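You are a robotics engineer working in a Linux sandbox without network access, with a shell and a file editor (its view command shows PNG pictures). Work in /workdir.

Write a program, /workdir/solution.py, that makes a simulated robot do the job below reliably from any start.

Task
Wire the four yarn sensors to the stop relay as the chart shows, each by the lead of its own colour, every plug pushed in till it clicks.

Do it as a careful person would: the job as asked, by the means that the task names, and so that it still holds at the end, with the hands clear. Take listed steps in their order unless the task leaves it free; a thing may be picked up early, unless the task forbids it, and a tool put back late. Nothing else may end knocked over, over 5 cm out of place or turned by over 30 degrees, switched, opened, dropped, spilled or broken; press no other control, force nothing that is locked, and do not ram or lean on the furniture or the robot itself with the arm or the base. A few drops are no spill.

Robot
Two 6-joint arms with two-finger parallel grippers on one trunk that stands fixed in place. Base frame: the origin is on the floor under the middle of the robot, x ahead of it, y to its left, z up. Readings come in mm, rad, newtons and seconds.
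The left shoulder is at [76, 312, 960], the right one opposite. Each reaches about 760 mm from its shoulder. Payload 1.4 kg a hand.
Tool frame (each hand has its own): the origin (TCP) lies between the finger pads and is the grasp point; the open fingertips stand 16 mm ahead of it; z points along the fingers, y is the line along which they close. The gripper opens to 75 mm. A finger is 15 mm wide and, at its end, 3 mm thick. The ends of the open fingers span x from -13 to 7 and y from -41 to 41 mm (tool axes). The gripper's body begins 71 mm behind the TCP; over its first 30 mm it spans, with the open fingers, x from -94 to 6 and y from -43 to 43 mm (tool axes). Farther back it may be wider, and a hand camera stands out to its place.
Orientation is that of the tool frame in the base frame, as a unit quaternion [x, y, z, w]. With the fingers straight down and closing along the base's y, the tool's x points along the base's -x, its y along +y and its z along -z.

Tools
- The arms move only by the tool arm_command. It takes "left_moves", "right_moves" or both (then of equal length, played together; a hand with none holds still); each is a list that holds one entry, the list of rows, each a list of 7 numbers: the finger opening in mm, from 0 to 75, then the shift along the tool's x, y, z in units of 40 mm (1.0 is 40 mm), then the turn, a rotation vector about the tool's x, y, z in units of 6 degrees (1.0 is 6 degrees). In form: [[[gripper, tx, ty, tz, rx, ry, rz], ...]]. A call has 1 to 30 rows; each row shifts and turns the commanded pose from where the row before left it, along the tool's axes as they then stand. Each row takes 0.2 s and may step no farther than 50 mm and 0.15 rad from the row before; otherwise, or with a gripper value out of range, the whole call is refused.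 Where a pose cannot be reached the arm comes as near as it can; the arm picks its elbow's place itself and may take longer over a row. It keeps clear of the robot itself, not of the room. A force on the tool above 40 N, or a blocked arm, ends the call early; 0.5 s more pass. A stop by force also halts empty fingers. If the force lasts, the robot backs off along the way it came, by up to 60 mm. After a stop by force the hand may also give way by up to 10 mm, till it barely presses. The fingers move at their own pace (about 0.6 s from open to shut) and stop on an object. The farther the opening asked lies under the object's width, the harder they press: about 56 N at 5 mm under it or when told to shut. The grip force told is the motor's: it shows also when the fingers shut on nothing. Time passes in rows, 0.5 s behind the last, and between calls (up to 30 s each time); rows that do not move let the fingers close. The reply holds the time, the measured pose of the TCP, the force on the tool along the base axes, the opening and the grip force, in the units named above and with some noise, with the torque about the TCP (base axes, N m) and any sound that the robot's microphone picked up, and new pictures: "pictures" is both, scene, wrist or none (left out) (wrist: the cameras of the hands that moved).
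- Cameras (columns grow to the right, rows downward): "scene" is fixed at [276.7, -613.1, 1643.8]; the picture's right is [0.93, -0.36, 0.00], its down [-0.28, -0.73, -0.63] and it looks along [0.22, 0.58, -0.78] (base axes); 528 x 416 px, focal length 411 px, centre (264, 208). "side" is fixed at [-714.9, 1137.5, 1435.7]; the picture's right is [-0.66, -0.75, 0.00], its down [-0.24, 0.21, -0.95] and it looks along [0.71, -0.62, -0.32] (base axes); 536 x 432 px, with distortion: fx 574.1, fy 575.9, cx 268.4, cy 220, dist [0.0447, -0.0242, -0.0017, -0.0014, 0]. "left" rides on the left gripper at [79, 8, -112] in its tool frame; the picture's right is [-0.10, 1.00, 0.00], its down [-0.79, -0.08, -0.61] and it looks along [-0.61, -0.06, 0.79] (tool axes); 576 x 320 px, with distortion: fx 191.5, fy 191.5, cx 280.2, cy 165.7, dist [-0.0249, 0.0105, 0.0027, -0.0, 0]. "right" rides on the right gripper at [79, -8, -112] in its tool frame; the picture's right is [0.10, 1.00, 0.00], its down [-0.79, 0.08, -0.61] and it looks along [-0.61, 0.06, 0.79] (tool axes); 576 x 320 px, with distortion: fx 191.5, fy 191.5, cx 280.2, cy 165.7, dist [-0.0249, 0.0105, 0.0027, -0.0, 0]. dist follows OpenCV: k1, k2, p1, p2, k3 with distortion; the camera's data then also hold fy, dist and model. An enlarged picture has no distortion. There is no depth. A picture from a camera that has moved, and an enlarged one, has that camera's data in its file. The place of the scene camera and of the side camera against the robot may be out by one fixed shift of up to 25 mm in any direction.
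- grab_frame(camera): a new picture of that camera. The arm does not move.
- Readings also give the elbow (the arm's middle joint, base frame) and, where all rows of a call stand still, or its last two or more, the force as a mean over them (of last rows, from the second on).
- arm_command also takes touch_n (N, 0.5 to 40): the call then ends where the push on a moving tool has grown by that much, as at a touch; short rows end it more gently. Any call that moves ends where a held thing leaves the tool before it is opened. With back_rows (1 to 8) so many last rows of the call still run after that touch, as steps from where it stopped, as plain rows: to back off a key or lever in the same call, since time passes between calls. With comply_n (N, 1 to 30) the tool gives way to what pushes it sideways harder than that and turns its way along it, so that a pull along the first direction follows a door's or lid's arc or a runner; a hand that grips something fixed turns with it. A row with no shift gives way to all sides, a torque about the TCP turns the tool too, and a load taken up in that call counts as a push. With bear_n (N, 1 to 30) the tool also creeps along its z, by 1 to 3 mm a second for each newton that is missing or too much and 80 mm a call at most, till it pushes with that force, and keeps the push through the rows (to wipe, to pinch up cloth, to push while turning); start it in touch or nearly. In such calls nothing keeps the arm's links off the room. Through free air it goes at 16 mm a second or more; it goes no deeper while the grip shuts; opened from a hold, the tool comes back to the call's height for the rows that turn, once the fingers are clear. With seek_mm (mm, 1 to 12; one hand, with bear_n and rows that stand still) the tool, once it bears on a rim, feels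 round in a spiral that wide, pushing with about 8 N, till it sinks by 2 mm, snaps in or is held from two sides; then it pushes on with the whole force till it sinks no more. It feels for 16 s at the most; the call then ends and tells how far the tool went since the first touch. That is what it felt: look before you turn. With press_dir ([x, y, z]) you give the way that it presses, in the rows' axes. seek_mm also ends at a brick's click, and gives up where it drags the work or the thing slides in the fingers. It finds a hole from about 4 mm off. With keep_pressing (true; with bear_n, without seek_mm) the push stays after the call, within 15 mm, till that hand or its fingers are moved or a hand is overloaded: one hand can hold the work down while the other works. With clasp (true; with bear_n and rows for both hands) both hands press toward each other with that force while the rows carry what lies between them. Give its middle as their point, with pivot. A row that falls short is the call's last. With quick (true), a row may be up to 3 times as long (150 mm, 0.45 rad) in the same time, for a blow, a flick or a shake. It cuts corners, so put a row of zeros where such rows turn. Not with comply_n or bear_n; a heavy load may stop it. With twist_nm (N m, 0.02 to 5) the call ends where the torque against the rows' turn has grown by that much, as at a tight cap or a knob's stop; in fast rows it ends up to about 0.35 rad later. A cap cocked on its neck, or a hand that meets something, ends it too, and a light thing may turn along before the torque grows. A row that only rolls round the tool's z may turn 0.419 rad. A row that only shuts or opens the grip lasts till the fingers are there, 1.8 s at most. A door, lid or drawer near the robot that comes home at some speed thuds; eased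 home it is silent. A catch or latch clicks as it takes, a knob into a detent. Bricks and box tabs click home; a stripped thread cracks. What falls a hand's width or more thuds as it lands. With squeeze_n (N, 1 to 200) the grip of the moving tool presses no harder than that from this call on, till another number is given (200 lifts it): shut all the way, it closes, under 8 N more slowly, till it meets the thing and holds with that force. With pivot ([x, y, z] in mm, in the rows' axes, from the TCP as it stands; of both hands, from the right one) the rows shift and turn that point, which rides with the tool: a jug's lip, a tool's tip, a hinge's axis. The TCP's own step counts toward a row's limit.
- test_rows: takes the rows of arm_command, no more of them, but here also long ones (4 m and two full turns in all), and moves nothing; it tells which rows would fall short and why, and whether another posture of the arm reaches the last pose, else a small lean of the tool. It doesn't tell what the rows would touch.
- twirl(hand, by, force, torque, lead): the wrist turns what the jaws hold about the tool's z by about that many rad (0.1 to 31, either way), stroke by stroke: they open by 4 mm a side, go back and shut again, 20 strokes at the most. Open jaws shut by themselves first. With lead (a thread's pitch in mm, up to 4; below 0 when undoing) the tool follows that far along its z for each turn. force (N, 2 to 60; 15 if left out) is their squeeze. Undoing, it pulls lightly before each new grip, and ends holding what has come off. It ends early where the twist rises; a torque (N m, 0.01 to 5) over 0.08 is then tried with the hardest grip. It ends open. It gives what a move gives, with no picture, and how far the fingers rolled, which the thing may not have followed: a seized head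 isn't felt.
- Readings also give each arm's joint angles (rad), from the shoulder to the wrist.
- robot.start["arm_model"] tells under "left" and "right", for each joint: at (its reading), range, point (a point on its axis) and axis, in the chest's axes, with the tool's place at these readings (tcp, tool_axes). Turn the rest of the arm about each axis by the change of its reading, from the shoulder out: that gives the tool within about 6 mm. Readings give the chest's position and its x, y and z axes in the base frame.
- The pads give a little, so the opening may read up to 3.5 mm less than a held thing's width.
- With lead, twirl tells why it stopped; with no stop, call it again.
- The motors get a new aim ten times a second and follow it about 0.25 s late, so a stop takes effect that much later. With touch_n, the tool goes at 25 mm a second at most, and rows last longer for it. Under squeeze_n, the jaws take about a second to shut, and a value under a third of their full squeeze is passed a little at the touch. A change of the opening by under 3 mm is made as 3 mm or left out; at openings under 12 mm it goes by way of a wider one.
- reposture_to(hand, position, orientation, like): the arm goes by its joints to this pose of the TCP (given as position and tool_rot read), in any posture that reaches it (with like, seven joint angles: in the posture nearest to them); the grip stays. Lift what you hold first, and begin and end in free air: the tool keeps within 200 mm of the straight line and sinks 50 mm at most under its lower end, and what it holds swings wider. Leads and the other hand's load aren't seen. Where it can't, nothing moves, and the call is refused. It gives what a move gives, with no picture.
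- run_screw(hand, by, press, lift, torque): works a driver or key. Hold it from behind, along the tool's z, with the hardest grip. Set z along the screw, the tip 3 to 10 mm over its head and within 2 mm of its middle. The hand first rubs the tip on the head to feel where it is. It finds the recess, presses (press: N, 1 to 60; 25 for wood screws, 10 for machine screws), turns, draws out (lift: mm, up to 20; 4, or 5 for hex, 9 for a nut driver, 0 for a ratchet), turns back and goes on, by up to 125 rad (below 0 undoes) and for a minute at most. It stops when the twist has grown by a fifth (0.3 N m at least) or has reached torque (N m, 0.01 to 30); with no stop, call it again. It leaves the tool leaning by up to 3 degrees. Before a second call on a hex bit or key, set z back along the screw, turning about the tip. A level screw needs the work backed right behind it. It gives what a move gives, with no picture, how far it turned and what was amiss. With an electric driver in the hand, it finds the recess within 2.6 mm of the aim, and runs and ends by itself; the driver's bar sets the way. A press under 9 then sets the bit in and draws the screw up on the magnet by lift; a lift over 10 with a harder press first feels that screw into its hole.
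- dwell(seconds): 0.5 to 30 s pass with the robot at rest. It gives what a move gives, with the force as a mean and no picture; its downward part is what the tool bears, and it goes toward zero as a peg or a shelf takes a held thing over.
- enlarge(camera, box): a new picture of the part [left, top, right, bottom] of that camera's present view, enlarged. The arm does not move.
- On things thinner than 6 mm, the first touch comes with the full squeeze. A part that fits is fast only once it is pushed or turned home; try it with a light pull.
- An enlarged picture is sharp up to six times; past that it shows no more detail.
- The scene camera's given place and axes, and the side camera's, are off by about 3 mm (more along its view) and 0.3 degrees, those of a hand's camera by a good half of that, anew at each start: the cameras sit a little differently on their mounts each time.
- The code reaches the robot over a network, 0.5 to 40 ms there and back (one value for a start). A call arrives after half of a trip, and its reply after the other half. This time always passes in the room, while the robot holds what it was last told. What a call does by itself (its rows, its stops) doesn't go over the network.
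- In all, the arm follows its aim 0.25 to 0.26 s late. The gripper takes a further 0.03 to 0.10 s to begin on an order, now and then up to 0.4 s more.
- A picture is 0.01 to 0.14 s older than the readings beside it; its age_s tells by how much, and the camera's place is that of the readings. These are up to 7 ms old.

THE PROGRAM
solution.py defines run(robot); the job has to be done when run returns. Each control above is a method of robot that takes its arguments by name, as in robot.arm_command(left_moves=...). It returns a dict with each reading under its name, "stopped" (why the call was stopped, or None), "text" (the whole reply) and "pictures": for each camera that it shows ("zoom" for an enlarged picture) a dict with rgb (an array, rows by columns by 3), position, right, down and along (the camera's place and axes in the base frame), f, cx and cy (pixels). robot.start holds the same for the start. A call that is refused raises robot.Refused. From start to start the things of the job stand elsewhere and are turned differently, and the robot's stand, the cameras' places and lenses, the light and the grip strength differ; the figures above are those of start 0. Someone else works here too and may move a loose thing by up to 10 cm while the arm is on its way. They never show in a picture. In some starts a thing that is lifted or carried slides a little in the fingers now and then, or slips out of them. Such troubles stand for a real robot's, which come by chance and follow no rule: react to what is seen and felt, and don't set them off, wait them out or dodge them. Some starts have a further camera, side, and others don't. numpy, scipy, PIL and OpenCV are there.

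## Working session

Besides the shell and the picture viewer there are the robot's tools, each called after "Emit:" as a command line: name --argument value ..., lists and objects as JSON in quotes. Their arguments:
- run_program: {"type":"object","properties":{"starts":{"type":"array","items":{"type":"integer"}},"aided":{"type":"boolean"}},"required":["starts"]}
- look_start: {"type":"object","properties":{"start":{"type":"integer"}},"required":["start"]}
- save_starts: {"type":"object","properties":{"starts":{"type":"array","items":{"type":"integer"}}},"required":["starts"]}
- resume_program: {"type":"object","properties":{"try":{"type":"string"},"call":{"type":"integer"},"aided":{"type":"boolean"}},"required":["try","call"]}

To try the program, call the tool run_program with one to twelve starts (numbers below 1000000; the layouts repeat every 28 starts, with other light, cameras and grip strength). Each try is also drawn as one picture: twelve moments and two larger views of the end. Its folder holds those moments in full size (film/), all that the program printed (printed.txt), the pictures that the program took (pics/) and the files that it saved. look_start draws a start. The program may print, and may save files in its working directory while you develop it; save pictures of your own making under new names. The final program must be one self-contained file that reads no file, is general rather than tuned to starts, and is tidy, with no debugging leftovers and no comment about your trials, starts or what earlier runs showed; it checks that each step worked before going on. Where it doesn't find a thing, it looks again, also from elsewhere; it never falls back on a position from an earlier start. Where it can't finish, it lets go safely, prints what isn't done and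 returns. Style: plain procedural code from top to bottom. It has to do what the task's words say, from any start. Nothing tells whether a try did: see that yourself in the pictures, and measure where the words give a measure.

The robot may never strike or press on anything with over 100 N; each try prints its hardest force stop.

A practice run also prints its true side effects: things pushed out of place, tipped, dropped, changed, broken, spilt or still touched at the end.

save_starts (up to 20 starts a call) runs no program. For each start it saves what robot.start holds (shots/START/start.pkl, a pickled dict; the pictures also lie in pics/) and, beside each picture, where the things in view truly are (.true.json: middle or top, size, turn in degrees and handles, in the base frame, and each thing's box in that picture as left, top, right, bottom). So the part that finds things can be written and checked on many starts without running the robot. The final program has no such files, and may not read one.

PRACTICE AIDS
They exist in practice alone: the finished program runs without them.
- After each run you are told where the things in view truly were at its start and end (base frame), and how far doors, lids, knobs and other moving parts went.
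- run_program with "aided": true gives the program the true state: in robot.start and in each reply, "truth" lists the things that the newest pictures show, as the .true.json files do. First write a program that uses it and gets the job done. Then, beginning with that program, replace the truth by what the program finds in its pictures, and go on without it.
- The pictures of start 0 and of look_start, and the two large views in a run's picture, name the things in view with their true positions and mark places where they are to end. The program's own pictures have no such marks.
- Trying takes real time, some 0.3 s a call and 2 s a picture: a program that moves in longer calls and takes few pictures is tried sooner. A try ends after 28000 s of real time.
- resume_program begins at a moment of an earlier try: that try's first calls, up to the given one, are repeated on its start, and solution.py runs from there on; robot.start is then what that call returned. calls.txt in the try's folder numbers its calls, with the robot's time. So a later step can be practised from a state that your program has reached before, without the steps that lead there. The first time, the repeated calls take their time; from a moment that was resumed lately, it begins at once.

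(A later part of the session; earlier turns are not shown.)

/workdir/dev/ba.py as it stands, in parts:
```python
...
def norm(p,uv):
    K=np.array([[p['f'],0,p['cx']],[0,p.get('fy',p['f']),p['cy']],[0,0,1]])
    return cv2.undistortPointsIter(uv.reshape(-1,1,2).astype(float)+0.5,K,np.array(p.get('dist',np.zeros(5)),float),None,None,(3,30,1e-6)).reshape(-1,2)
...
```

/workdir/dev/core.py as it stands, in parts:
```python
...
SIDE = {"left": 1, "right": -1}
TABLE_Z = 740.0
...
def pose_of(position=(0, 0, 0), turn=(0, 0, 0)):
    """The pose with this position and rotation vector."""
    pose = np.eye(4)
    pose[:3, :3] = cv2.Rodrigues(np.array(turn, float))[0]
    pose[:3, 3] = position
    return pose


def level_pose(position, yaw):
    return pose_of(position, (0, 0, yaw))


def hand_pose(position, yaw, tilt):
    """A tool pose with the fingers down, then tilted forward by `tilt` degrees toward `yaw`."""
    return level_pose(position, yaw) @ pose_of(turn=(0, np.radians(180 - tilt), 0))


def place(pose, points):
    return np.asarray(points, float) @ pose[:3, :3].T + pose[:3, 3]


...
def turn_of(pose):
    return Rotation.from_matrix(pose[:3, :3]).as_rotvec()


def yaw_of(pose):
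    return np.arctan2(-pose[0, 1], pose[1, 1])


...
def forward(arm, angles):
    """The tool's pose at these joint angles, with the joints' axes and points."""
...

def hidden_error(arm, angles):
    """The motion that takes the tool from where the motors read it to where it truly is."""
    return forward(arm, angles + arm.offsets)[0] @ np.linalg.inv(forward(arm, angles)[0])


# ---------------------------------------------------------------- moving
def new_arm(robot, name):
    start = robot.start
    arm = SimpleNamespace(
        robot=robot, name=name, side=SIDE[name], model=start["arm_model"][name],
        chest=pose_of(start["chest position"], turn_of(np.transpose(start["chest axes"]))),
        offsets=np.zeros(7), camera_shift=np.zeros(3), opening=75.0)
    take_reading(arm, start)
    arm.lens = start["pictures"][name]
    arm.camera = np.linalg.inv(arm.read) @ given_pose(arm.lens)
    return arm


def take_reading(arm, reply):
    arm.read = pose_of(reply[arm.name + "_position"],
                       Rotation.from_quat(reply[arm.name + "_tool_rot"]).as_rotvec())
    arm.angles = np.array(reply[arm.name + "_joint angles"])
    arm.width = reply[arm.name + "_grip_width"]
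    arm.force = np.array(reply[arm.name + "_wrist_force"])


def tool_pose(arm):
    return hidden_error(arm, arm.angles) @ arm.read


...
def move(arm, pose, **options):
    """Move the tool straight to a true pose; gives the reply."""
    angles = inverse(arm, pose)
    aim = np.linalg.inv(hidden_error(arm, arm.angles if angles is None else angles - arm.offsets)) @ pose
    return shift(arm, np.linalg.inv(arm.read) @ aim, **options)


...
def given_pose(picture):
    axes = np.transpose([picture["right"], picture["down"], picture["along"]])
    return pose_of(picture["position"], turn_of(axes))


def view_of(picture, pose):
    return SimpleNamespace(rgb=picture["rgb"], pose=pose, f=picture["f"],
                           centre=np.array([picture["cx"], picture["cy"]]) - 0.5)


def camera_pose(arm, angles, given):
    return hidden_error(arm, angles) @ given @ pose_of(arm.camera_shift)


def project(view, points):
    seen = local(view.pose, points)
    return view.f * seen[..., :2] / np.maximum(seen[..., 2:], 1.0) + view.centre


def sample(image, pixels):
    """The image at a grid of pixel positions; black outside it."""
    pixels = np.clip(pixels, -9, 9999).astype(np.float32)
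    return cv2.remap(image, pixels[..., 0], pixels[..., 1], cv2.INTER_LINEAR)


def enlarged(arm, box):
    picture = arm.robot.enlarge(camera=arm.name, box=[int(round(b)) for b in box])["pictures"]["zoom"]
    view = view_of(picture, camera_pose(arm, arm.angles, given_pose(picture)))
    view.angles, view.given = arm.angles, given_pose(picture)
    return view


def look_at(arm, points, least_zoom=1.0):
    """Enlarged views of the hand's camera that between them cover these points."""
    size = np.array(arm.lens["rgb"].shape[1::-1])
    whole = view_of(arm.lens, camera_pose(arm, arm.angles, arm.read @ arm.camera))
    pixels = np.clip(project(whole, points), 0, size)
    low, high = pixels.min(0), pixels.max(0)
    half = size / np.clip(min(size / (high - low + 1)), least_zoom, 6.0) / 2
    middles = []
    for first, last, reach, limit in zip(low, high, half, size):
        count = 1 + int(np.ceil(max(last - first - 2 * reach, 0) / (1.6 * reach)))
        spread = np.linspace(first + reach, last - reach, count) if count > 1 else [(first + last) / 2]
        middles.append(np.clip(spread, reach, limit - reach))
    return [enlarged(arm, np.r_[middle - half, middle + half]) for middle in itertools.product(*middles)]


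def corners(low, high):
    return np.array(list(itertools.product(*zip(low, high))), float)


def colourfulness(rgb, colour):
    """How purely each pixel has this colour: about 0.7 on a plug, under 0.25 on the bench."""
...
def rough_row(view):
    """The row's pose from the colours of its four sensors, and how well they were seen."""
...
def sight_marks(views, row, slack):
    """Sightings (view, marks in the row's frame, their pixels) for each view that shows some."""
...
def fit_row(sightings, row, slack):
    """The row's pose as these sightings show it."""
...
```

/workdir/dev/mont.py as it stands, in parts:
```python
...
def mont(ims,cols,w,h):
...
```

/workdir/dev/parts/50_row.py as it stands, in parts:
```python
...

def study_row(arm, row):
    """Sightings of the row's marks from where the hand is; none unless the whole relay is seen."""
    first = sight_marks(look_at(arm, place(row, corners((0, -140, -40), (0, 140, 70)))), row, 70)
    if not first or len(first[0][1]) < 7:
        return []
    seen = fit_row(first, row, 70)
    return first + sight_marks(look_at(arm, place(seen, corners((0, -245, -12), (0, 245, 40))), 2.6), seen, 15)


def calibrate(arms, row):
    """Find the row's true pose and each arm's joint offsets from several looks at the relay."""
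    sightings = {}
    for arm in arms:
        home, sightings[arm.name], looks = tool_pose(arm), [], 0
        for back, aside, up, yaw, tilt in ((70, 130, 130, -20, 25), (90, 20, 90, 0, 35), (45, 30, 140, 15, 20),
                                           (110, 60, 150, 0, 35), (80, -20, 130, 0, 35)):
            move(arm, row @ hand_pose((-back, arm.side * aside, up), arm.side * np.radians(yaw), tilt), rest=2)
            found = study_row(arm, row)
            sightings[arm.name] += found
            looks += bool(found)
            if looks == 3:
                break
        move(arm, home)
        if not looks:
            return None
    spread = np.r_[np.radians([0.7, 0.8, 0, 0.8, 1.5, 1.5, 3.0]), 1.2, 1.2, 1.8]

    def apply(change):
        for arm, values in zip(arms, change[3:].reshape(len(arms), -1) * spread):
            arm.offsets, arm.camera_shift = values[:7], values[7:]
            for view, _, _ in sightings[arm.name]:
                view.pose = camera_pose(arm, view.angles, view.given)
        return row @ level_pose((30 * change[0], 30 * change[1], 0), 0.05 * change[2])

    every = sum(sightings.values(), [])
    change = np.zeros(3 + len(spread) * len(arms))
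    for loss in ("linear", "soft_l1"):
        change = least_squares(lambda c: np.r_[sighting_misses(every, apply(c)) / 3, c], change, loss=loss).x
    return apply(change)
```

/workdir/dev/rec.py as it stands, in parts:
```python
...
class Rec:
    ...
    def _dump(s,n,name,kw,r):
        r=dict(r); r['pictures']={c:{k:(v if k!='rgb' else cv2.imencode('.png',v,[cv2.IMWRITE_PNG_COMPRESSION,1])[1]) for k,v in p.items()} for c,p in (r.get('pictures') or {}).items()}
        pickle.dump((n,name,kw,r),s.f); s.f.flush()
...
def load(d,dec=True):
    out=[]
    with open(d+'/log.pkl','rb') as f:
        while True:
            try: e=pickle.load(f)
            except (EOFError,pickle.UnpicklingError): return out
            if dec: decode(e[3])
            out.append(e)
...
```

Emit:
run_program --starts '[28,30,35,36,38,43,49,50,51,54]' --aided true

```text
start 28: the program ran to its end; ended at 44 s after 96 calls; force stops 0; side effects: none; picture: runs/008_start28/film.png
truly, at the start (base frame, mm): red lead middle [652.0, 377.0, 742.0]; red plug middle [750.0, 473.0, 746.0], turned -56.0 degrees; red plug middle [776.0, 435.0, 746.0], turned -56.0 degrees; yellow lead middle [406.0, 359.0, 742.0]; yellow plug middle [534.0, 409.0, 746.0], turned -79.0 degrees; yellow plug middle [543.0, 364.0, 746.0], turned -79.0 degrees; green lead middle [467.0, -349.0, 742.0]; green plug middle [567.0, -255.0, 746.0], turned -56.0 degrees; green plug middle [592.0, -294.0, 746.0], turned -56.0 degrees; blue lead middle [620.0, -269.0, 744.0]; blue plug middle [750.0, -232.0, 746.0], turned -84.0 degrees; blue plug middle [755.0, -278.0, 746.0], turned -84.0 degrees
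truly, at the end (base frame, mm): red lead middle [652.0, 377.0, 742.0]; red plug middle [750.0, 473.0, 746.0], turned -56.0 degrees; red plug middle [776.0, 435.0, 746.0], turned -56.0 degrees; yellow lead middle [406.0, 359.0, 742.0]; yellow plug middle [534.0, 409.0, 746.0], turned -79.0 degrees; yellow plug middle [543.0, 364.0, 746.0], turned -79.0 degrees; green lead middle [467.0, -349.0, 742.0]; green plug middle [567.0, -255.0, 746.0], turned -56.0 degrees; green plug middle [592.0, -294.0, 746.0], turned -56.0 degrees; blue lead middle [620.0, -269.0, 744.0]; blue plug middle [750.0, -232.0, 746.0], turned -84.0 degrees; blue plug middle [755.0, -278.0, 746.0], turned -84.0 degrees

start 30: the program ran to its end; ended at 48 s after 96 calls; force stops 0; side effects: none; picture: runs/008_start30/film.png
truly, at the start (base frame, mm): red lead middle [596.0, 260.0, 747.0]; red plug middle [691.0, 351.0, 746.0], turned -56.0 degrees; red plug middle [716.0, 313.0, 746.0], turned -56.0 degrees; yellow lead middle [539.0, 293.0, 742.0]; yellow plug middle [673.0, 262.0, 746.0], turned -113.0 degrees; yellow plug middle [655.0, 220.0, 746.0], turned -113.0 degrees; green lead middle [468.0, -434.0, 742.0]; green plug middle [573.0, -347.0, 746.0], turned -60.0 degrees; green plug middle [596.0, -387.0, 746.0], turned -60.0 degrees; blue lead middle [546.0, -358.0, 744.0]; blue plug middle [682.0, -374.0, 746.0], turned -114.0 degrees; blue plug middle [663.0, -416.0, 746.0], turned -114.0 degrees
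truly, at the end (base frame, mm): red lead middle [596.0, 260.0, 747.0]; red plug middle [691.0, 351.0, 746.0], turned -56.0 degrees; red plug middle [716.0, 313.0, 746.0], turned -56.0 degrees; yellow lead middle [539.0, 293.0, 742.0]; yellow plug middle [673.0, 262.0, 746.0], turned -113.0 degrees; yellow plug middle [655.0, 220.0, 746.0], turned -113.0 degrees; green lead middle [468.0, -434.0, 742.0]; green plug middle [573.0, -347.0, 746.0], turned -60.0 degrees; green plug middle [596.0, -387.0, 746.0], turned -60.0 degrees; blue lead middle [546.0, -358.0, 744.0]; blue plug middle [682.0, -374.0, 746.0], turned -114.0 degrees; blue plug middle [663.0, -416.0, 746.0], turned -114.0 degrees

start 35: the program ran to its end; ended at 46 s after 95 calls; force stops 0; side effects: none; picture: runs/008_start35/film.png
truly, at the start (base frame, mm): red lead middle [499.0, 569.0, 742.0]; red plug middle [636.0, 570.0, 746.0], turned -99.0 degrees; red plug middle [629.0, 525.0, 746.0], turned -99.0 degrees; yellow lead middle [456.0, 381.0, 742.0]; yellow plug middle [570.0, 451.0, 746.0], turned -61.0 degrees; yellow plug middle [592.0, 411.0, 746.0], turned -61.0 degrees; green lead middle [456.0, -234.0, 742.0]; green plug middle [579.0, -174.0, 746.0], turned -74.0 degrees; green plug middle [592.0, -218.0, 746.0], turned -74.0 degrees; blue lead middle [425.0, -322.0, 742.0]; blue plug middle [555.0, -280.0, 746.0], turned -82.0 degrees; blue plug middle [561.0, -325.0, 746.0], turned -82.0 degrees
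truly, at the end (base frame, mm): red lead middle [499.0, 569.0, 742.0]; red plug middle [636.0, 570.0, 746.0], turned -99.0 degrees; red plug middle [629.0, 525.0, 746.0], turned -99.0 degrees; yellow lead middle [456.0, 381.0, 742.0]; yellow plug middle [570.0, 451.0, 746.0], turned -61.0 degrees; yellow plug middle [592.0, 411.0, 746.0], turned -61.0 degrees; green lead middle [456.0, -234.0, 742.0]; green plug middle [579.0, -174.0, 746.0], turned -74.0 degrees; green plug middle [592.0, -218.0, 746.0], turned -74.0 degrees; blue lead middle [425.0, -322.0, 742.0]; blue plug middle [555.0, -280.0, 746.0], turned -82.0 degrees; blue plug middle [561.0, -325.0, 746.0], turned -82.0 degrees

start 36: the program ran to its end; ended at 49 s after 96 calls; force stops 0; side effects: none; picture: runs/008_start36/film.png
truly, at the start (base frame, mm): red lead middle [611.0, 287.0, 742.0]; red plug middle [740.0, 331.0, 746.0], turned -80.0 degrees; red plug middle [748.0, 286.0, 746.0], turned -80.0 degrees; yellow lead middle [478.0, 272.0, 744.0]; yellow plug middle [593.0, 290.0, 746.0], turned -61.0 degrees; yellow plug middle [615.0, 249.0, 746.0], turned -62.0 degrees; green lead middle [413.0, -304.0, 742.0]; green plug middle [549.0, -324.0, 746.0], turned -108.0 degrees; green plug middle [535.0, -368.0, 746.0], turned -108.0 degrees; blue lead middle [563.0, -383.0, 742.0]; blue plug middle [673.0, -297.0, 746.0], turned -79.0 degrees; blue plug middle [682.0, -342.0, 746.0], turned -79.0 degrees
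truly, at the end (base frame, mm): red lead middle [611.0, 287.0, 742.0]; red plug middle [740.0, 331.0, 746.0], turned -80.0 degrees; red plug middle [748.0, 286.0, 746.0], turned -80.0 degrees; yellow lead middle [478.0, 272.0, 744.0]; yellow plug middle [593.0, 290.0, 746.0], turned -61.0 degrees; yellow plug middle [615.0, 249.0, 746.0], turned -62.0 degrees; green lead middle [413.0, -304.0, 742.0]; green plug middle [549.0, -324.0, 746.0], turned -108.0 degrees; green plug middle [535.0, -368.0, 746.0], turned -108.0 degrees; blue lead middle [563.0, -383.0, 742.0]; blue plug middle [673.0, -297.0, 746.0], turned -79.0 degrees; blue plug middle [682.0, -342.0, 746.0], turned -79.0 degrees

start 38: the program ran to its end; ended at 45 s after 97 calls; force stops 0; side effects: none; picture: runs/008_start38/film.png
truly, at the start (base frame, mm): red lead middle [464.0, 365.0, 742.0]; red plug middle [599.0, 384.0, 746.0], turned -92.0 degrees; red plug middle [598.0, 338.0, 746.0], turned -92.0 degrees; yellow lead middle [595.0, 270.0, 742.0]; yellow plug middle [722.0, 219.0, 746.0], turned -122.0 degrees; yellow plug middle [698.0, 180.0, 746.0], turned -122.0 degrees; green lead middle [417.0, -358.0, 742.0]; green plug middle [548.0, -397.0, 746.0], turned -116.0 degrees; green plug middle [528.0, -438.0, 746.0], turned -116.0 degrees; blue lead middle [393.0, -493.0, 742.0]; blue plug middle [523.0, -535.0, 746.0], turned -118.0 degrees; blue plug middle [502.0, -576.0, 746.0], turned -118.0 degrees
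truly, at the end (base frame, mm): red lead middle [464.0, 365.0, 742.0]; red plug middle [599.0, 384.0, 746.0], turned -92.0 degrees; red plug middle [598.0, 338.0, 746.0], turned -92.0 degrees; yellow lead middle [595.0, 270.0, 742.0]; yellow plug middle [722.0, 219.0, 746.0], turned -122.0 degrees; yellow plug middle [698.0, 180.0, 746.0], turned -122.0 degrees; green lead middle [417.0, -358.0, 742.0]; green plug middle [548.0, -397.0, 746.0], turned -116.0 degrees; green plug middle [528.0, -438.0, 746.0], turned -116.0 degrees; blue lead middle [393.0, -493.0, 742.0]; blue plug middle [523.0, -535.0, 746.0], turned -118.0 degrees; blue plug middle [502.0, -576.0, 746.0], turned -118.0 degrees

start 43: the program ran to its end; ended at 47 s after 96 calls; force stops 0; side effects: none; picture: runs/008_start43/film.png
truly, at the start (base frame, mm): red lead middle [426.0, 336.0, 742.0]; red plug middle [539.0, 419.0, 746.0], turned -56.0 degrees; red plug middle [551.0, 379.0, 746.0], turned -68.0 degrees; yellow lead middle [558.0, 301.0, 742.0]; yellow plug middle [688.0, 342.0, 746.0], turned -84.0 degrees; yellow plug middle [695.0, 296.0, 746.0], turned -84.0 degrees; green lead middle [620.0, -282.0, 742.0]; green plug middle [756.0, -268.0, 746.0], turned -94.0 degrees; green plug middle [753.0, -314.0, 746.0], turned -94.0 degrees; blue lead middle [573.0, -336.0, 742.0]; blue plug middle [709.0, -371.0, 746.0], turned -126.0 degrees; blue plug middle [682.0, -408.0, 746.0], turned -126.0 degrees
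truly, at the end (base frame, mm): red lead middle [426.0, 336.0, 742.0]; red plug middle [539.0, 419.0, 746.0], turned -56.0 degrees; red plug middle [551.0, 379.0, 746.0], turned -68.0 degrees; yellow lead middle [558.0, 301.0, 742.0]; yellow plug middle [688.0, 342.0, 746.0], turned -84.0 degrees; yellow plug middle [695.0, 296.0, 746.0], turned -84.0 degrees; green lead middle [620.0, -282.0, 742.0]; green plug middle [756.0, -268.0, 746.0], turned -94.0 degrees; green plug middle [753.0, -314.0, 746.0], turned -94.0 degrees; blue lead middle [573.0, -336.0, 742.0]; blue plug middle [709.0, -371.0, 746.0], turned -126.0 degrees; blue plug middle [682.0, -408.0, 746.0], turned -126.0 degrees

start 49: the program ran to its end; ended at 45 s after 96 calls; force stops 0; side effects: none; picture: runs/008_start49/film.png
truly, at the start (base frame, mm): red lead middle [439.0, 389.0, 742.0]; red plug middle [572.0, 417.0, 746.0], turned -87.0 degrees; red plug middle [574.0, 370.0, 746.0], turned -84.0 degrees; yellow lead middle [515.0, 360.0, 743.0]; yellow plug middle [634.0, 408.0, 746.0], turned -85.0 degrees; yellow plug middle [659.0, 367.0, 746.0], turned -80.0 degrees; green lead middle [660.0, -160.0, 742.0]; green plug middle [784.0, -220.0, 746.0], turned -126.0 degrees; green plug middle [757.0, -257.0, 746.0], turned -126.0 degrees; blue lead middle [552.0, -474.0, 742.0]; blue plug middle [647.0, -375.0, 746.0], turned -53.0 degrees; blue plug middle [674.0, -412.0, 746.0], turned -53.0 degrees
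truly, at the end (base frame, mm): red lead middle [439.0, 389.0, 742.0]; red plug middle [572.0, 417.0, 746.0], turned -87.0 degrees; red plug middle [574.0, 370.0, 746.0], turned -84.0 degrees; yellow lead middle [515.0, 360.0, 743.0]; yellow plug middle [634.0, 408.0, 746.0], turned -85.0 degrees; yellow plug middle [659.0, 367.0, 746.0], turned -80.0 degrees; green lead middle [660.0, -160.0, 742.0]; green plug middle [784.0, -220.0, 746.0], turned -126.0 degrees; green plug middle [757.0, -257.0, 746.0], turned -126.0 degrees; blue lead middle [552.0, -474.0, 742.0]; blue plug middle [647.0, -375.0, 746.0], turned -53.0 degrees; blue plug middle [674.0, -412.0, 746.0], turned -53.0 degrees

start 50: the program ran to its end; ended at 44 s after 96 calls; force stops 0; side effects: none; picture: runs/008_start50/film.png
truly, at the start (base frame, mm): red lead middle [602.0, 452.0, 742.0]; red plug middle [737.0, 470.0, 746.0], turned -92.0 degrees; red plug middle [736.0, 424.0, 746.0], turned -92.0 degrees; yellow lead middle [394.0, 349.0, 742.0]; yellow plug middle [521.0, 399.0, 746.0], turned -78.0 degrees; yellow plug middle [531.0, 354.0, 746.0], turned -78.0 degrees; green lead middle [449.0, -235.0, 742.0]; green plug middle [581.0, -270.0, 746.0], turned -115.0 degrees; green plug middle [562.0, -312.0, 746.0], turned -115.0 degrees; blue lead middle [618.0, -321.0, 742.0]; blue plug middle [723.0, -228.0, 746.0], turned -68.0 degrees; blue plug middle [740.0, -271.0, 746.0], turned -68.0 degrees; wiring chart middle [702.0, 23.0, 873.0], turned -84.0 degrees
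truly, at the end (base frame, mm): red lead middle [602.0, 452.0, 742.0]; red plug middle [737.0, 470.0, 746.0], turned -92.0 degrees; red plug middle [736.0, 424.0, 746.0], turned -92.0 degrees; yellow lead middle [394.0, 349.0, 742.0]; yellow plug middle [521.0, 399.0, 746.0], turned -78.0 degrees; yellow plug middle [531.0, 354.0, 746.0], turned -78.0 degrees; green lead middle [449.0, -235.0, 742.0]; green plug middle [581.0, -270.0, 746.0], turned -115.0 degrees; green plug middle [562.0, -312.0, 746.0], turned -115.0 degrees; blue lead middle [618.0, -321.0, 742.0]; blue plug middle [723.0, -228.0, 746.0], turned -68.0 degrees; blue plug middle [740.0, -271.0, 746.0], turned -68.0 degrees; wiring chart middle [702.0, 23.0, 873.0], turned -84.0 degrees

start 51: the program ran to its end; ended at 45 s after 96 calls; force stops 0; side effects: none; picture: runs/008_start51/film.png
truly, at the start (base frame, mm): red lead middle [379.0, 287.0, 742.0]; red plug middle [512.0, 320.0, 746.0], turned -86.0 degrees; red plug middle [515.0, 274.0, 746.0], turned -86.0 degrees; yellow lead middle [510.0, 260.0, 771.0]; yellow plug middle [604.0, 340.0, 746.0], turned -59.0 degrees; yellow plug middle [628.0, 301.0, 746.0], turned -59.0 degrees; green lead middle [528.0, -321.0, 742.0]; green plug middle [664.0, -308.0, 746.0], turned -94.0 degrees; green plug middle [661.0, -354.0, 746.0], turned -94.0 degrees; blue lead middle [613.0, -444.0, 742.0]; blue plug middle [732.0, -376.0, 746.0], turned -70.0 degrees; blue plug middle [747.0, -420.0, 746.0], turned -70.0 degrees
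truly, at the end (base frame, mm): red lead middle [379.0, 287.0, 742.0]; red plug middle [512.0, 320.0, 746.0], turned -86.0 degrees; red plug middle [515.0, 274.0, 746.0], turned -86.0 degrees; yellow lead middle [510.0, 260.0, 771.0]; yellow plug middle [604.0, 340.0, 746.0], turned -59.0 degrees; yellow plug middle [628.0, 301.0, 746.0], turned -59.0 degrees; green lead middle [528.0, -321.0, 742.0]; green plug middle [664.0, -308.0, 746.0], turned -94.0 degrees; green plug middle [661.0, -354.0, 746.0], turned -94.0 degrees; blue lead middle [613.0, -444.0, 742.0]; blue plug middle [732.0, -376.0, 746.0], turned -70.0 degrees; blue plug middle [747.0, -420.0, 746.0], turned -70.0 degrees

start 54: the program ran to its end; ended at 46 s after 96 calls; force stops 0; side effects: none; picture: runs/008_start54/film.png
truly, at the start (base frame, mm): red lead middle [543.0, 415.0, 742.0]; red plug middle [678.0, 437.0, 746.0], turned -90.0 degrees; red plug middle [677.0, 391.0, 746.0], turned -90.0 degrees; yellow lead middle [382.0, 289.0, 742.0]; yellow plug middle [502.0, 354.0, 746.0], turned -71.0 degrees; yellow plug middle [517.0, 310.0, 746.0], turned -71.0 degrees; green lead middle [497.0, -303.0, 742.0]; green plug middle [633.0, -313.0, 746.0], turned -104.0 degrees; green plug middle [622.0, -358.0, 746.0], turned -104.0 degrees; blue lead middle [599.0, -401.0, 742.0]; blue plug middle [718.0, -331.0, 746.0], turned -72.0 degrees; blue plug middle [732.0, -375.0, 746.0], turned -72.0 degrees
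truly, at the end (base frame, mm): red lead middle [543.0, 415.0, 742.0]; red plug middle [678.0, 437.0, 746.0], turned -90.0 degrees; red plug middle [677.0, 391.0, 746.0], turned -90.0 degrees; yellow lead middle [382.0, 289.0, 742.0]; yellow plug middle [502.0, 354.0, 746.0], turned -71.0 degrees; yellow plug middle [517.0, 310.0, 746.0], turned -71.0 degrees; green lead middle [497.0, -303.0, 742.0]; green plug middle [633.0, -313.0, 746.0], turned -104.0 degrees; green plug middle [622.0, -358.0, 746.0], turned -104.0 degrees; blue lead middle [599.0, -401.0, 742.0]; blue plug middle [718.0, -331.0, 746.0], turned -72.0 degrees; blue plug middle [732.0, -375.0, 746.0], turned -72.0 degrees
```

```bash
cd /workdir; cat > dev/t5.py <<'EOF'
from rec import *
from core import *
import json,glob
np.set_printoptions(suppress=True,precision=1,linewidth=200)
OUT={}
for d in sorted(glob.glob('runs/008_*')):
    s=int(d.split('start')[1]); L=load(d); st0=L[0][3]
    views=[view_of(e[3]['pictures']['zoom'],given_pose(e[3]['pictures']['zoom'])) for e in L if e[2].get('camera')=='scene']
    obs=[]
    for t in st0['truth']:
      if 'plug' in t['name']:
        for v in views:
            m=cv2.morphologyEx((colourfulness(v.rgb,t['name'].split()[0])>0.36).astype(np.uint8),cv2.MORPH_OPEN,np.ones((9,9))); n,l,st,c=cv2.connectedComponentsWithStats(m)
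            for i in range(1,n):
                if np.linalg.norm(c[i]-project(v,t['centre']))<45 and st[i,4]<2500 and st[i,:2].min()>0 and st[i,0]+st[i,2]<528 and st[i,1]+st[i,3]<416: obs.append((v,np.array(t['centre'])+[0,0,.5],c[i]))
    e=np.array([project(v,P)-c for v,P,c in obs]); D=np.linalg.norm(e[:,None]-e,axis=2)<12; obs=[o for o,k in zip(obs,D[D.sum(1).argmax()]) if k]
    p=st0['pictures']['scene']; row0,_=rough_row(view_of(p,given_pose(p))); base=views[0].pose
    def res(x):
        for v in views: v.pose=base@pose_of(x[:3],x[3:6])
        return np.r_[np.concatenate([(project(v,P)-c) for v,P,c in obs]),x[3:6]/0.004,x[:3]/15]
    r=least_squares(res,np.zeros(6),loss='cauchy',x_scale='jac')
    rowt,_=rough_row(view_of(p,base@pose_of(r.x[:3],r.x[3:])))
    print(s,len(obs),'rough',row0[:2,3],'corrected',rowt[:2,3],round(np.degrees(yaw_of(rowt)),1))
    robot=SimpleNamespace(start=st0); looks=[]
    for name in SIDE:
        arm=new_arm(robot,name); mv=[e[0] for e in L if name+'_moves' in e[2]]; o=''
        for k in range(7):
            take_reading(arm,L[mv[k]][3]); vs=[]
            for n in range(mv[k]+1,mv[k+1]):
                pz=L[n][3]['pictures']['zoom']; v=view_of(pz,given_pose(pz)); v.angles=arm.angles; v.given=v.pose; vs.append(v)
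            f=sight_marks(vs[:1],row0,70)
            if not f or len(f[0][1])<6: o+=f' [none {len(f) and len(f[0][1])}]'; continue
            r1=fit_row(f,row0,70); f+=sight_marks(vs[1:],r1,15); r1=fit_row(f,r1,70)
            E=level_pose((489,rowt[1,3],780),0)@np.linalg.inv(r1)
            o+=f" {(E@arm.read)[:3,3]-arm.read[:3,3]}"
            for v,_,_ in f: v.rgb=None
            looks.append((name,k,arm.read.copy(),arm.angles,f,r1))
        print('  ',name[0],np.degrees(turn_of(E))@arm.read[:3,:3],o.replace('  ',' '))
    st0['pictures']={k:{**v,'rgb':v['rgb'][:1]} for k,v in st0['pictures'].items()}
    OUT[s]=(st0,row0,rowt,looks)
pickle.dump(OUT,open('dev/looks.pkl','wb'))
EOF
python3 dev/t5.py
```

```text
28 11 rough [506.  68.] corrected [494.  52.] 0.5
   l [-1.6 -0.4 -1.4]  [none 5] [0.6 0.3 0.7] [1.3 0.4 1.6] [ 1.6 -0.9 1.6] [ 0.7 -1.8 1.9] [ 2.2 -2.5 -0.2] [ 1.3 -1.6 1.1]
   r [ 1.7  2.7 -1.8]  [none 3] [ 5.6 -3. -5.1] [ 6.2 -5.1 -5.1] [ 7.4 -5.9 -5.1] [ 7.4 -6. -5.3] [ 6.8 -4. -4.9] [ 6.7 -4.5 -5.8]
30 19 rough [492.7 -41.6] corrected [482.3 -36.6] -0.1
   l [ 1.   0.8 -6.4]  [none 3] [-0.8 12.9 3.2] [-0.7 12.7 3.2] [ 0.4 12.3 0.5] [-1.6 11.1 1.5] [ 1.4 10.5 0.3] [ 0.2 12.5 1.8]
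   r [0.2 1.6 0.5]  [none 4] [-0.8 12.3 1.9] [-0.6 12.7 1.8] [-0.2 11.4 -0.9] [-1.7 13.1 0.2] [ 0.1 14.5 0.7] [-0.3 12.9 0.6]
35 17 rough [490.9 100.6] corrected [484. 114.] -0.5
   l [ 2.   0.7 -1.3]  [-2. 20.  7.4] [-4. 14.4 6.1] [-5.3 12.4 5.4] [-6.6 10.8 3.5] [-6.9 10.2 4.2] [-4.4 8.8 4. ] [-5.7 10.3 4.6]
   r [ 0.2  2.2 -1.6]  [ 2.5 12.2 -2.9] [ 2.2 10.1 -4.3] [ 2.4 9.3 -4.4] [ 3.6 9.1 -6.4] [ 1.4 9.7 -6.7] [ 1.7 11.5 -5.6] [ 2.7 9.2 -6.2]
36 22 rough [490.2  -9.8] corrected [494.7  -2.7] -0.3
   l [ 0.2  0.4 -1.3]  [-2.  1.  3.8] [-0.9 -2.4 4.7] [-2.1 -3.5 4.5] [-2.4 -4.4 3.8] [-3.7 -5.5 4. ] [-1.6 -6.6 2.9] [-1.6 -4.  4.1]
   r [1.5 3.3 0.3]  [-3.6 -3.2 -3.1] [ 0.7 -7.5 -2.5] [ 1.2 -8.4 -3.5] [ 3.8 -11.7 -3.4] [ 2.9 -9.7 -2.2] [ 1.6 -7.9 -1.8] [ 2.3 -10.  -3.7]
38 14 rough [ 486. -106.] corrected [ 490.3 -108.6] -0.0
   l [-2.9  3.1 -0.9]  [-13.7  0.1 -9.3] [-0.9 3.6 -4.5] [-0.7 3.7 -6.1] [ 0.1 4.4 -6.7] [ 0.4 4.5 -6.6] [-0.7 1.1 -5.5] [ 1.2 3.5 -6.6]
   r [ 0.2 -0.3 -0.3]  [none 5] [ 0.9 -9.5 5.4] [-0.8 -9.4 6.2] [-0.3 -8.7 5.3] [-1.4 -7.5 6.1] [ 1.1 -6.7 4.1] [-0.4 -7.6 5.7]
43 7 rough [508.7   4.7] corrected [490.4   1.6] 0.5
   l [-2.6  3.2  3. ]  [none 3] [ 2.6 8.1 -3.8] [ 2.2 9.2 -5.1] [ 5.6 13.2 -3.7] [ 3.4 11.1 -4. ] [ 1.7 9.3 -2.9] [ 3.5 10.8 -4.4]
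   r [0.2 0.4 0.7]  [ 0.3 -1.9 1.9] [-0.6 0.3 2.1] [-1.1 1.  2. ] [-1.9 1.1 -0.2] [-2.2 2.4 1. ] [-0.2 3.8 0.5] [-0.9 1.5 1. ]
49 8 rough [484.7  57.3] corrected [476.   51.2] 0.4
   l [-0.8  1.   3.4]  [none 2] [5. 1.1 2.9] [3.1 2.6 3. ] [3.7 3.2 2.3] [3.3 2.1 3.2] [3.6 1.4 1.6] [4.1 3.1 2.3]
   r [ 1.9  1.4 -3.2]  [none 2] [ 2.8 -4.5 -2.4] [ 2.1 -5.8 -2.4] [ 3.5 -6.9 -4.3] [ 2.5 -5.5 -3. ] [ 0.8 -3.9 -3. ] [ 2.7 -5.8 -3.4]
50 11 rough [490.4  58.4] corrected [486.3  44.3] 0.8
   l [-1.7  1.9  3.2]  [none 2] [ 5.5 -4.  0.7] [ 3.7 -2.5 0.4] [ 6.5 0.1 -0.4] [ 4.4 -1.8 0. ] [ 4.9 -2.3 -0.3] [ 4.9 -1.5 -0. ]
   r [ 1.9  4.7 -2.5]  [none 2] [ 0.4 -15.7 -6.7] [ 0.1 -15.6 -8.9] [ 2.6 -18.2 -9.1] [ 1.8 -17.6 -9.5] [ -3. -17.1 -8.1] [ 1.9 -17.2 -9.4]
51 16 rough [496.    5.7] corrected [489.3   2.7] 0.3
   l [1.3 1.9 2.5]  [none 3] [1.6 4.3 1.7] [-0.4 4.2 0.8] [ 0.1 5.1 -1.4] [-1.9 3.2 -1. ] [-0.9 2.4 -0.6] [-0.1 4.3 -0.1]
   r [ 1.1  2.1 -1.8]  [none 4] [ 2.5 -1.4 0.4] [ 1.2 -1.7 -0.3] [ 3.5 -3.9 -1.7] [ 1.2 -1.9 -0.8] [ 1.9 -0.5 -0.3] [ 2.3 -2.4 -0.8]
54 18 rough [488.   6.] corrected [488.   1.] 0.8
   l [-1.6  1.8  1.6]  [none 4] [0.3 5.8 2.2] [-1.7 5.3 1. ] [ 1.8 7.8 -0.3] [-0.2 6.2 0.6] [0.5 3.4 1.3] [0.1 6.3 0.5]
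   r [-0.6  1.9  1. ]  [0.5 1.5 2.9] [0.4 0.3 1.1] [ 0.9 -0.2 0.9] [ 1.4 -1.8 -1.4] [-0.1 0.1 -0.2] [ 2.3 -0.2 -0.7] [ 1.2 -0.9 -0.3]
```

```bash
cd /workdir; python3 - <<'EOF'
p='dev/parts/20_geom.py'; s=open(p).read()
s=s[:s.index('def hidden_error')]+'''def hidden_error(arm, angles):
    """The motion that takes the tool from where the motors read it to where it truly is."""
    tool, axes, _ = forward(arm, angles)
    return pose_of(tool[:3, 3] + arm.misplaced, arm.offsets @ axes) @ pose_of(-tool[:3, 3])
'''
open(p,'w').write(s)
p='dev/parts/30_move.py'; s=open(p).read(); s=s.replace('camera_shift=','misplaced='); open(p,'w').write(s)
p='dev/parts/40_see.py'; s=open(p).read()
s=s[:s.index('def camera_pose')]+s[s.index('def project'):]
s=s.replace('''    view = view_of(picture, camera_pose(arm, arm.angles, given_pose(picture)))
    view.angles, view.given = arm.angles, given_pose(picture)
    return view
''','''    return view_of(picture, hidden_error(arm, arm.angles) @ given_pose(picture))
''').replace('camera_pose(arm, arm.angles, arm.read @ arm.camera)','tool_pose(arm) @ arm.camera')
s+='''

def plan_view(views, low, high):
    """Views from one place, joined into one that looks straight down with a pixel to the mm of bench."""
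    eye = views[0].pose[:3, 3]
    x, y = np.meshgrid(np.arange(high[0], low[0], -1.0), np.arange(high[1], low[1], -1.0), indexing="ij")
    ground = np.dstack([x, y, np.full(x.shape, TABLE_Z + 2)])
    total = 0
    for view in views:
        covered = np.dstack([view.rgb, np.ones(view.rgb.shape[:2])]).astype(np.float32)
        total = total + sample(covered, project(view, ground))
    return SimpleNamespace(rgb=total[..., :3] / np.maximum(total[..., 3:], 1e-3),
                           pose=pose_of(eye, np.array([1, -1, 0]) * np.pi / np.sqrt(2)),
                           f=eye[2] - TABLE_Z - 2, centre=np.array([high[1] - eye[1], high[0] - eye[0]]),
                           ground=ground)
'''
open(p,'w').write(s)
p='dev/parts/50_row.py'; s=open(p).read()
s=s[:s.index('def study_row')]+'''def study_row(arm, row):
    """The row's pose as the hand's camera sees it; None unless the whole relay is in view."""
    sightings = sight_marks(look_at(arm, place(row, corners((0, -140, -40), (0, 140, 70)))), row, 70)
    if not sightings or len(sightings[0][1]) < 7:
        return None
    seen = fit_row(sightings, row, 70)
    sightings += sight_marks(look_at(arm, place(seen, corners((0, -245, 0), (0, 245, 20))), 2.4), seen, 15)
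    return fit_row(sightings, seen, 70)


def reconcile(arms, looks, row):
    """The row's true pose from the looks at it; also sets what each arm's readings are out by."""
    def apply(change):
        for arm, values in zip(arms, change[3:].reshape(len(arms), -1)):
            arm.offsets, arm.misplaced = np.radians(2.5) * values[:7], 4 * values[7:]
        return row @ level_pose((15 * change[0], 15 * change[1], 0), np.radians(0.8) * change[2])

    def misses(change):
        true_row, out = apply(change), [change]
        for arm, angles, read, seen in looks:
            miss = np.linalg.inv(hidden_error(arm, angles) @ read) @ true_row @ np.linalg.inv(seen) @ read
            out += [miss[:3, 3] / 2, turn_of(miss) / np.radians(0.3)]
        return np.concatenate(out)

    return apply(least_squares(misses, np.zeros(3 + 10 * len(arms)), loss="soft_l1", f_scale=2).x)


def calibrate(arms, row):
    """Look at the relay with each hand from several sides; gives the row's true pose, or None."""
    looks = []
    for arm in arms:
        home, own = tool_pose(arm), []
        for back, aside, up, yaw, tilt in ((70, 130, 130, -20, 25), (90, 20, 90, 0, 35), (45, 30, 140, 15, 20),
                                           (110, 60, 150, 0, 35), (80, -20, 130, 0, 35)):
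            move(arm, row @ hand_pose((-back, arm.side * aside, up), arm.side * np.radians(yaw), tilt), rest=2)
            seen = study_row(arm, row)
            if seen is not None:
                own.append((arm, arm.angles, arm.read, seen))
            if len(own) == 3:
                break
        move(arm, home)
        if not own:
            return None
        looks += own
    return reconcile(arms, looks, row)
'''
open(p,'w').write(s)
EOF
dev/build.sh
cat > dev/t6.py <<'EOF'
from rec import *
from core import *
from mont import mont
np.set_printoptions(suppress=True,precision=1,linewidth=200)
O=pickle.load(open('dev/looks.pkl','rb')); S={}; ims=[]
for s,(st0,row0,rowt,looks) in O.items():
    L=load(f'runs/008_start{s}'); arms={n:new_arm(SimpleNamespace(start=L[0][3]),n) for n in SIDE}
    row=reconcile(list(arms.values()),[(arms[n],q,rd,r1) for n,k,rd,q,f,r1 in looks if k in (1,4,5)],row0)
    print(s,row[:3,3],np.degrees(yaw_of(row)).round(2),[(np.degrees(a.offsets),a.misplaced) for a in arms.values()])
    PV=[];CH=[]
    for name,arm in arms.items():
        mv=[e[0] for e in L if name+'_moves' in e[2]]
        for k in (7,8,9):
            take_reading(arm,L[mv[k]][3]); vs=[view_of(L[n][3]['pictures']['zoom'],hidden_error(arm,arm.angles)@given_pose(L[n][3]['pictures']['zoom'])) for n in range(mv[k]+1,mv[k+1])]
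            if k==7: CH.append(vs[0]); continue
            PV.append((name,k,vs))
    S[s]=(row,L[0][3]['truth'],PV,CH)
    if s in (30,38,49,51):
        im=np.zeros((800,1600,3))
        for name,k,vs in PV:
            p=plan_view(vs,(200,-800),(1000,800)); m=(p.rgb.sum(2)>0)&((p.ground[...,0]<520) if k==9 else True); im[m]=p.rgb[m]
        for t in L[0][3]['truth']:
            if 'plug' in t['name']: cv2.circle(im,(int(800-t['centre'][1]),int(1000-t['centre'][0])),2,(255,0,255),-1)
        ims.append(im.astype(np.uint8))
pickle.dump(S,open('dev/surveys.pkl','wb'))
cv2.imwrite('dev/v/a.png',mont(ims,2,960,480)[...,::-1])
cv2.imwrite('dev/v/b.png',mont([S[s][3][s%2].rgb for s in list(S)[:9]],3,480,267)[...,::-1])
EOF
python3 dev/t6.py
```

```text
28 [485.9  55.9 780. ] 0.72 [(array([-0.3,  0.2, -0. ,  0.2,  0.2,  1.9,  1.9]), array([-2.6,  1.7,  0.8])), (array([ 0.4,  1. ,  0. ,  1. ,  1. , -0.2, -1. ]), array([ 4.1, -0.9, -4.8]))]
30 [489.6 -48.9 780. ] -0.2 [(array([-1. , -0.1, -0. , -0.1, -0.1, -1.8,  4.9]), array([ 0.5, -0.6,  1.5])), (array([-0.3,  0.5,  0. ,  0.5,  0.5, -0.6,  0.7]), array([-0.3,  1.1,  0.8]))]
35 [490.7 102.6 780. ] -0.53 [(array([ 0.3, -0. ,  0. , -0. , -0. , -2.2,  1. ]), array([-2.7,  0.2,  4.5])), (array([-0.3,  0.6,  0. ,  0.6,  0.6, -1.4, -0.8]), array([ 2.7, -0.3, -5.1]))]
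36 [489.2   3.7 780. ] 0.16 [(array([-0. ,  0. , -0. ,  0. ,  0. , -0.3,  1.3]), array([-1.9,  1.1,  3.6])), (array([-0.2,  1.2, -0. ,  1.2,  1.2, -0.6,  1. ]), array([ 2., -2., -2.]))]
38 [ 489. -106.  780.] 0.1 [(array([-0.7,  1.3, -0. ,  1.3,  1.3, -0.5,  1.8]), array([-0.5,  5.1, -5.2])), (array([ 0.4, -0.1,  0. , -0.1, -0.1,  0.5, -0.1]), array([ 0.3, -5.1,  4.8]))]
43 [489.   -3.4 780. ] 0.52 [(array([ 0.4,  1.5,  0. ,  1.5,  1.5,  0.8, -1. ]), array([ 1.7,  3.7, -3.3])), (array([ 0.3,  0.1,  0. ,  0.1,  0.1, -0.1,  0.5]), array([-0.5, -3. ,  1.1]))]
49 [486.   53.3 780. ] 0.34 [(array([ 0.6,  0.5, -0. ,  0.5,  0.5,  0.5, -2.4]), array([0.5, 3. , 2.4])), (array([ 0.7,  0.8,  0. ,  0.8,  0.8,  0.7, -2.1]), array([-0.6, -2.7, -2.6]))]
50 [486.8  54.8 780. ] 0.36 [(array([ 0.8,  0.9,  0. ,  0.9,  0.9,  1.1, -1.6]), array([2.1, 6.9, 0.2])), (array([ 0.2,  1.7,  0. ,  1.7,  1.7, -1.4, -1. ]), array([-1.8, -6.3, -7.5]))]
51 [488.6   2.3 780. ] 0.48 [(array([ 0. ,  0.3, -0. ,  0.3,  0.3, -2.1, -1.9]), array([-1.3,  2.2,  0.1])), (array([ 0.3,  0.7, -0. ,  0.7,  0.7, -0.3, -1.4]), array([ 1.8, -1.9, -0.2]))]
54 [488.5  -0.3 780. ] 0.86 [(array([-0.2,  0.9,  0. ,  0.9,  0.9,  0.5, -0.3]), array([-1.2,  2.5,  1.3])), (array([ 0.5,  0.4,  0. ,  0.4,  0.4, -1.7,  0.9]), array([ 1.1, -2.1,  0.1]))]
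```

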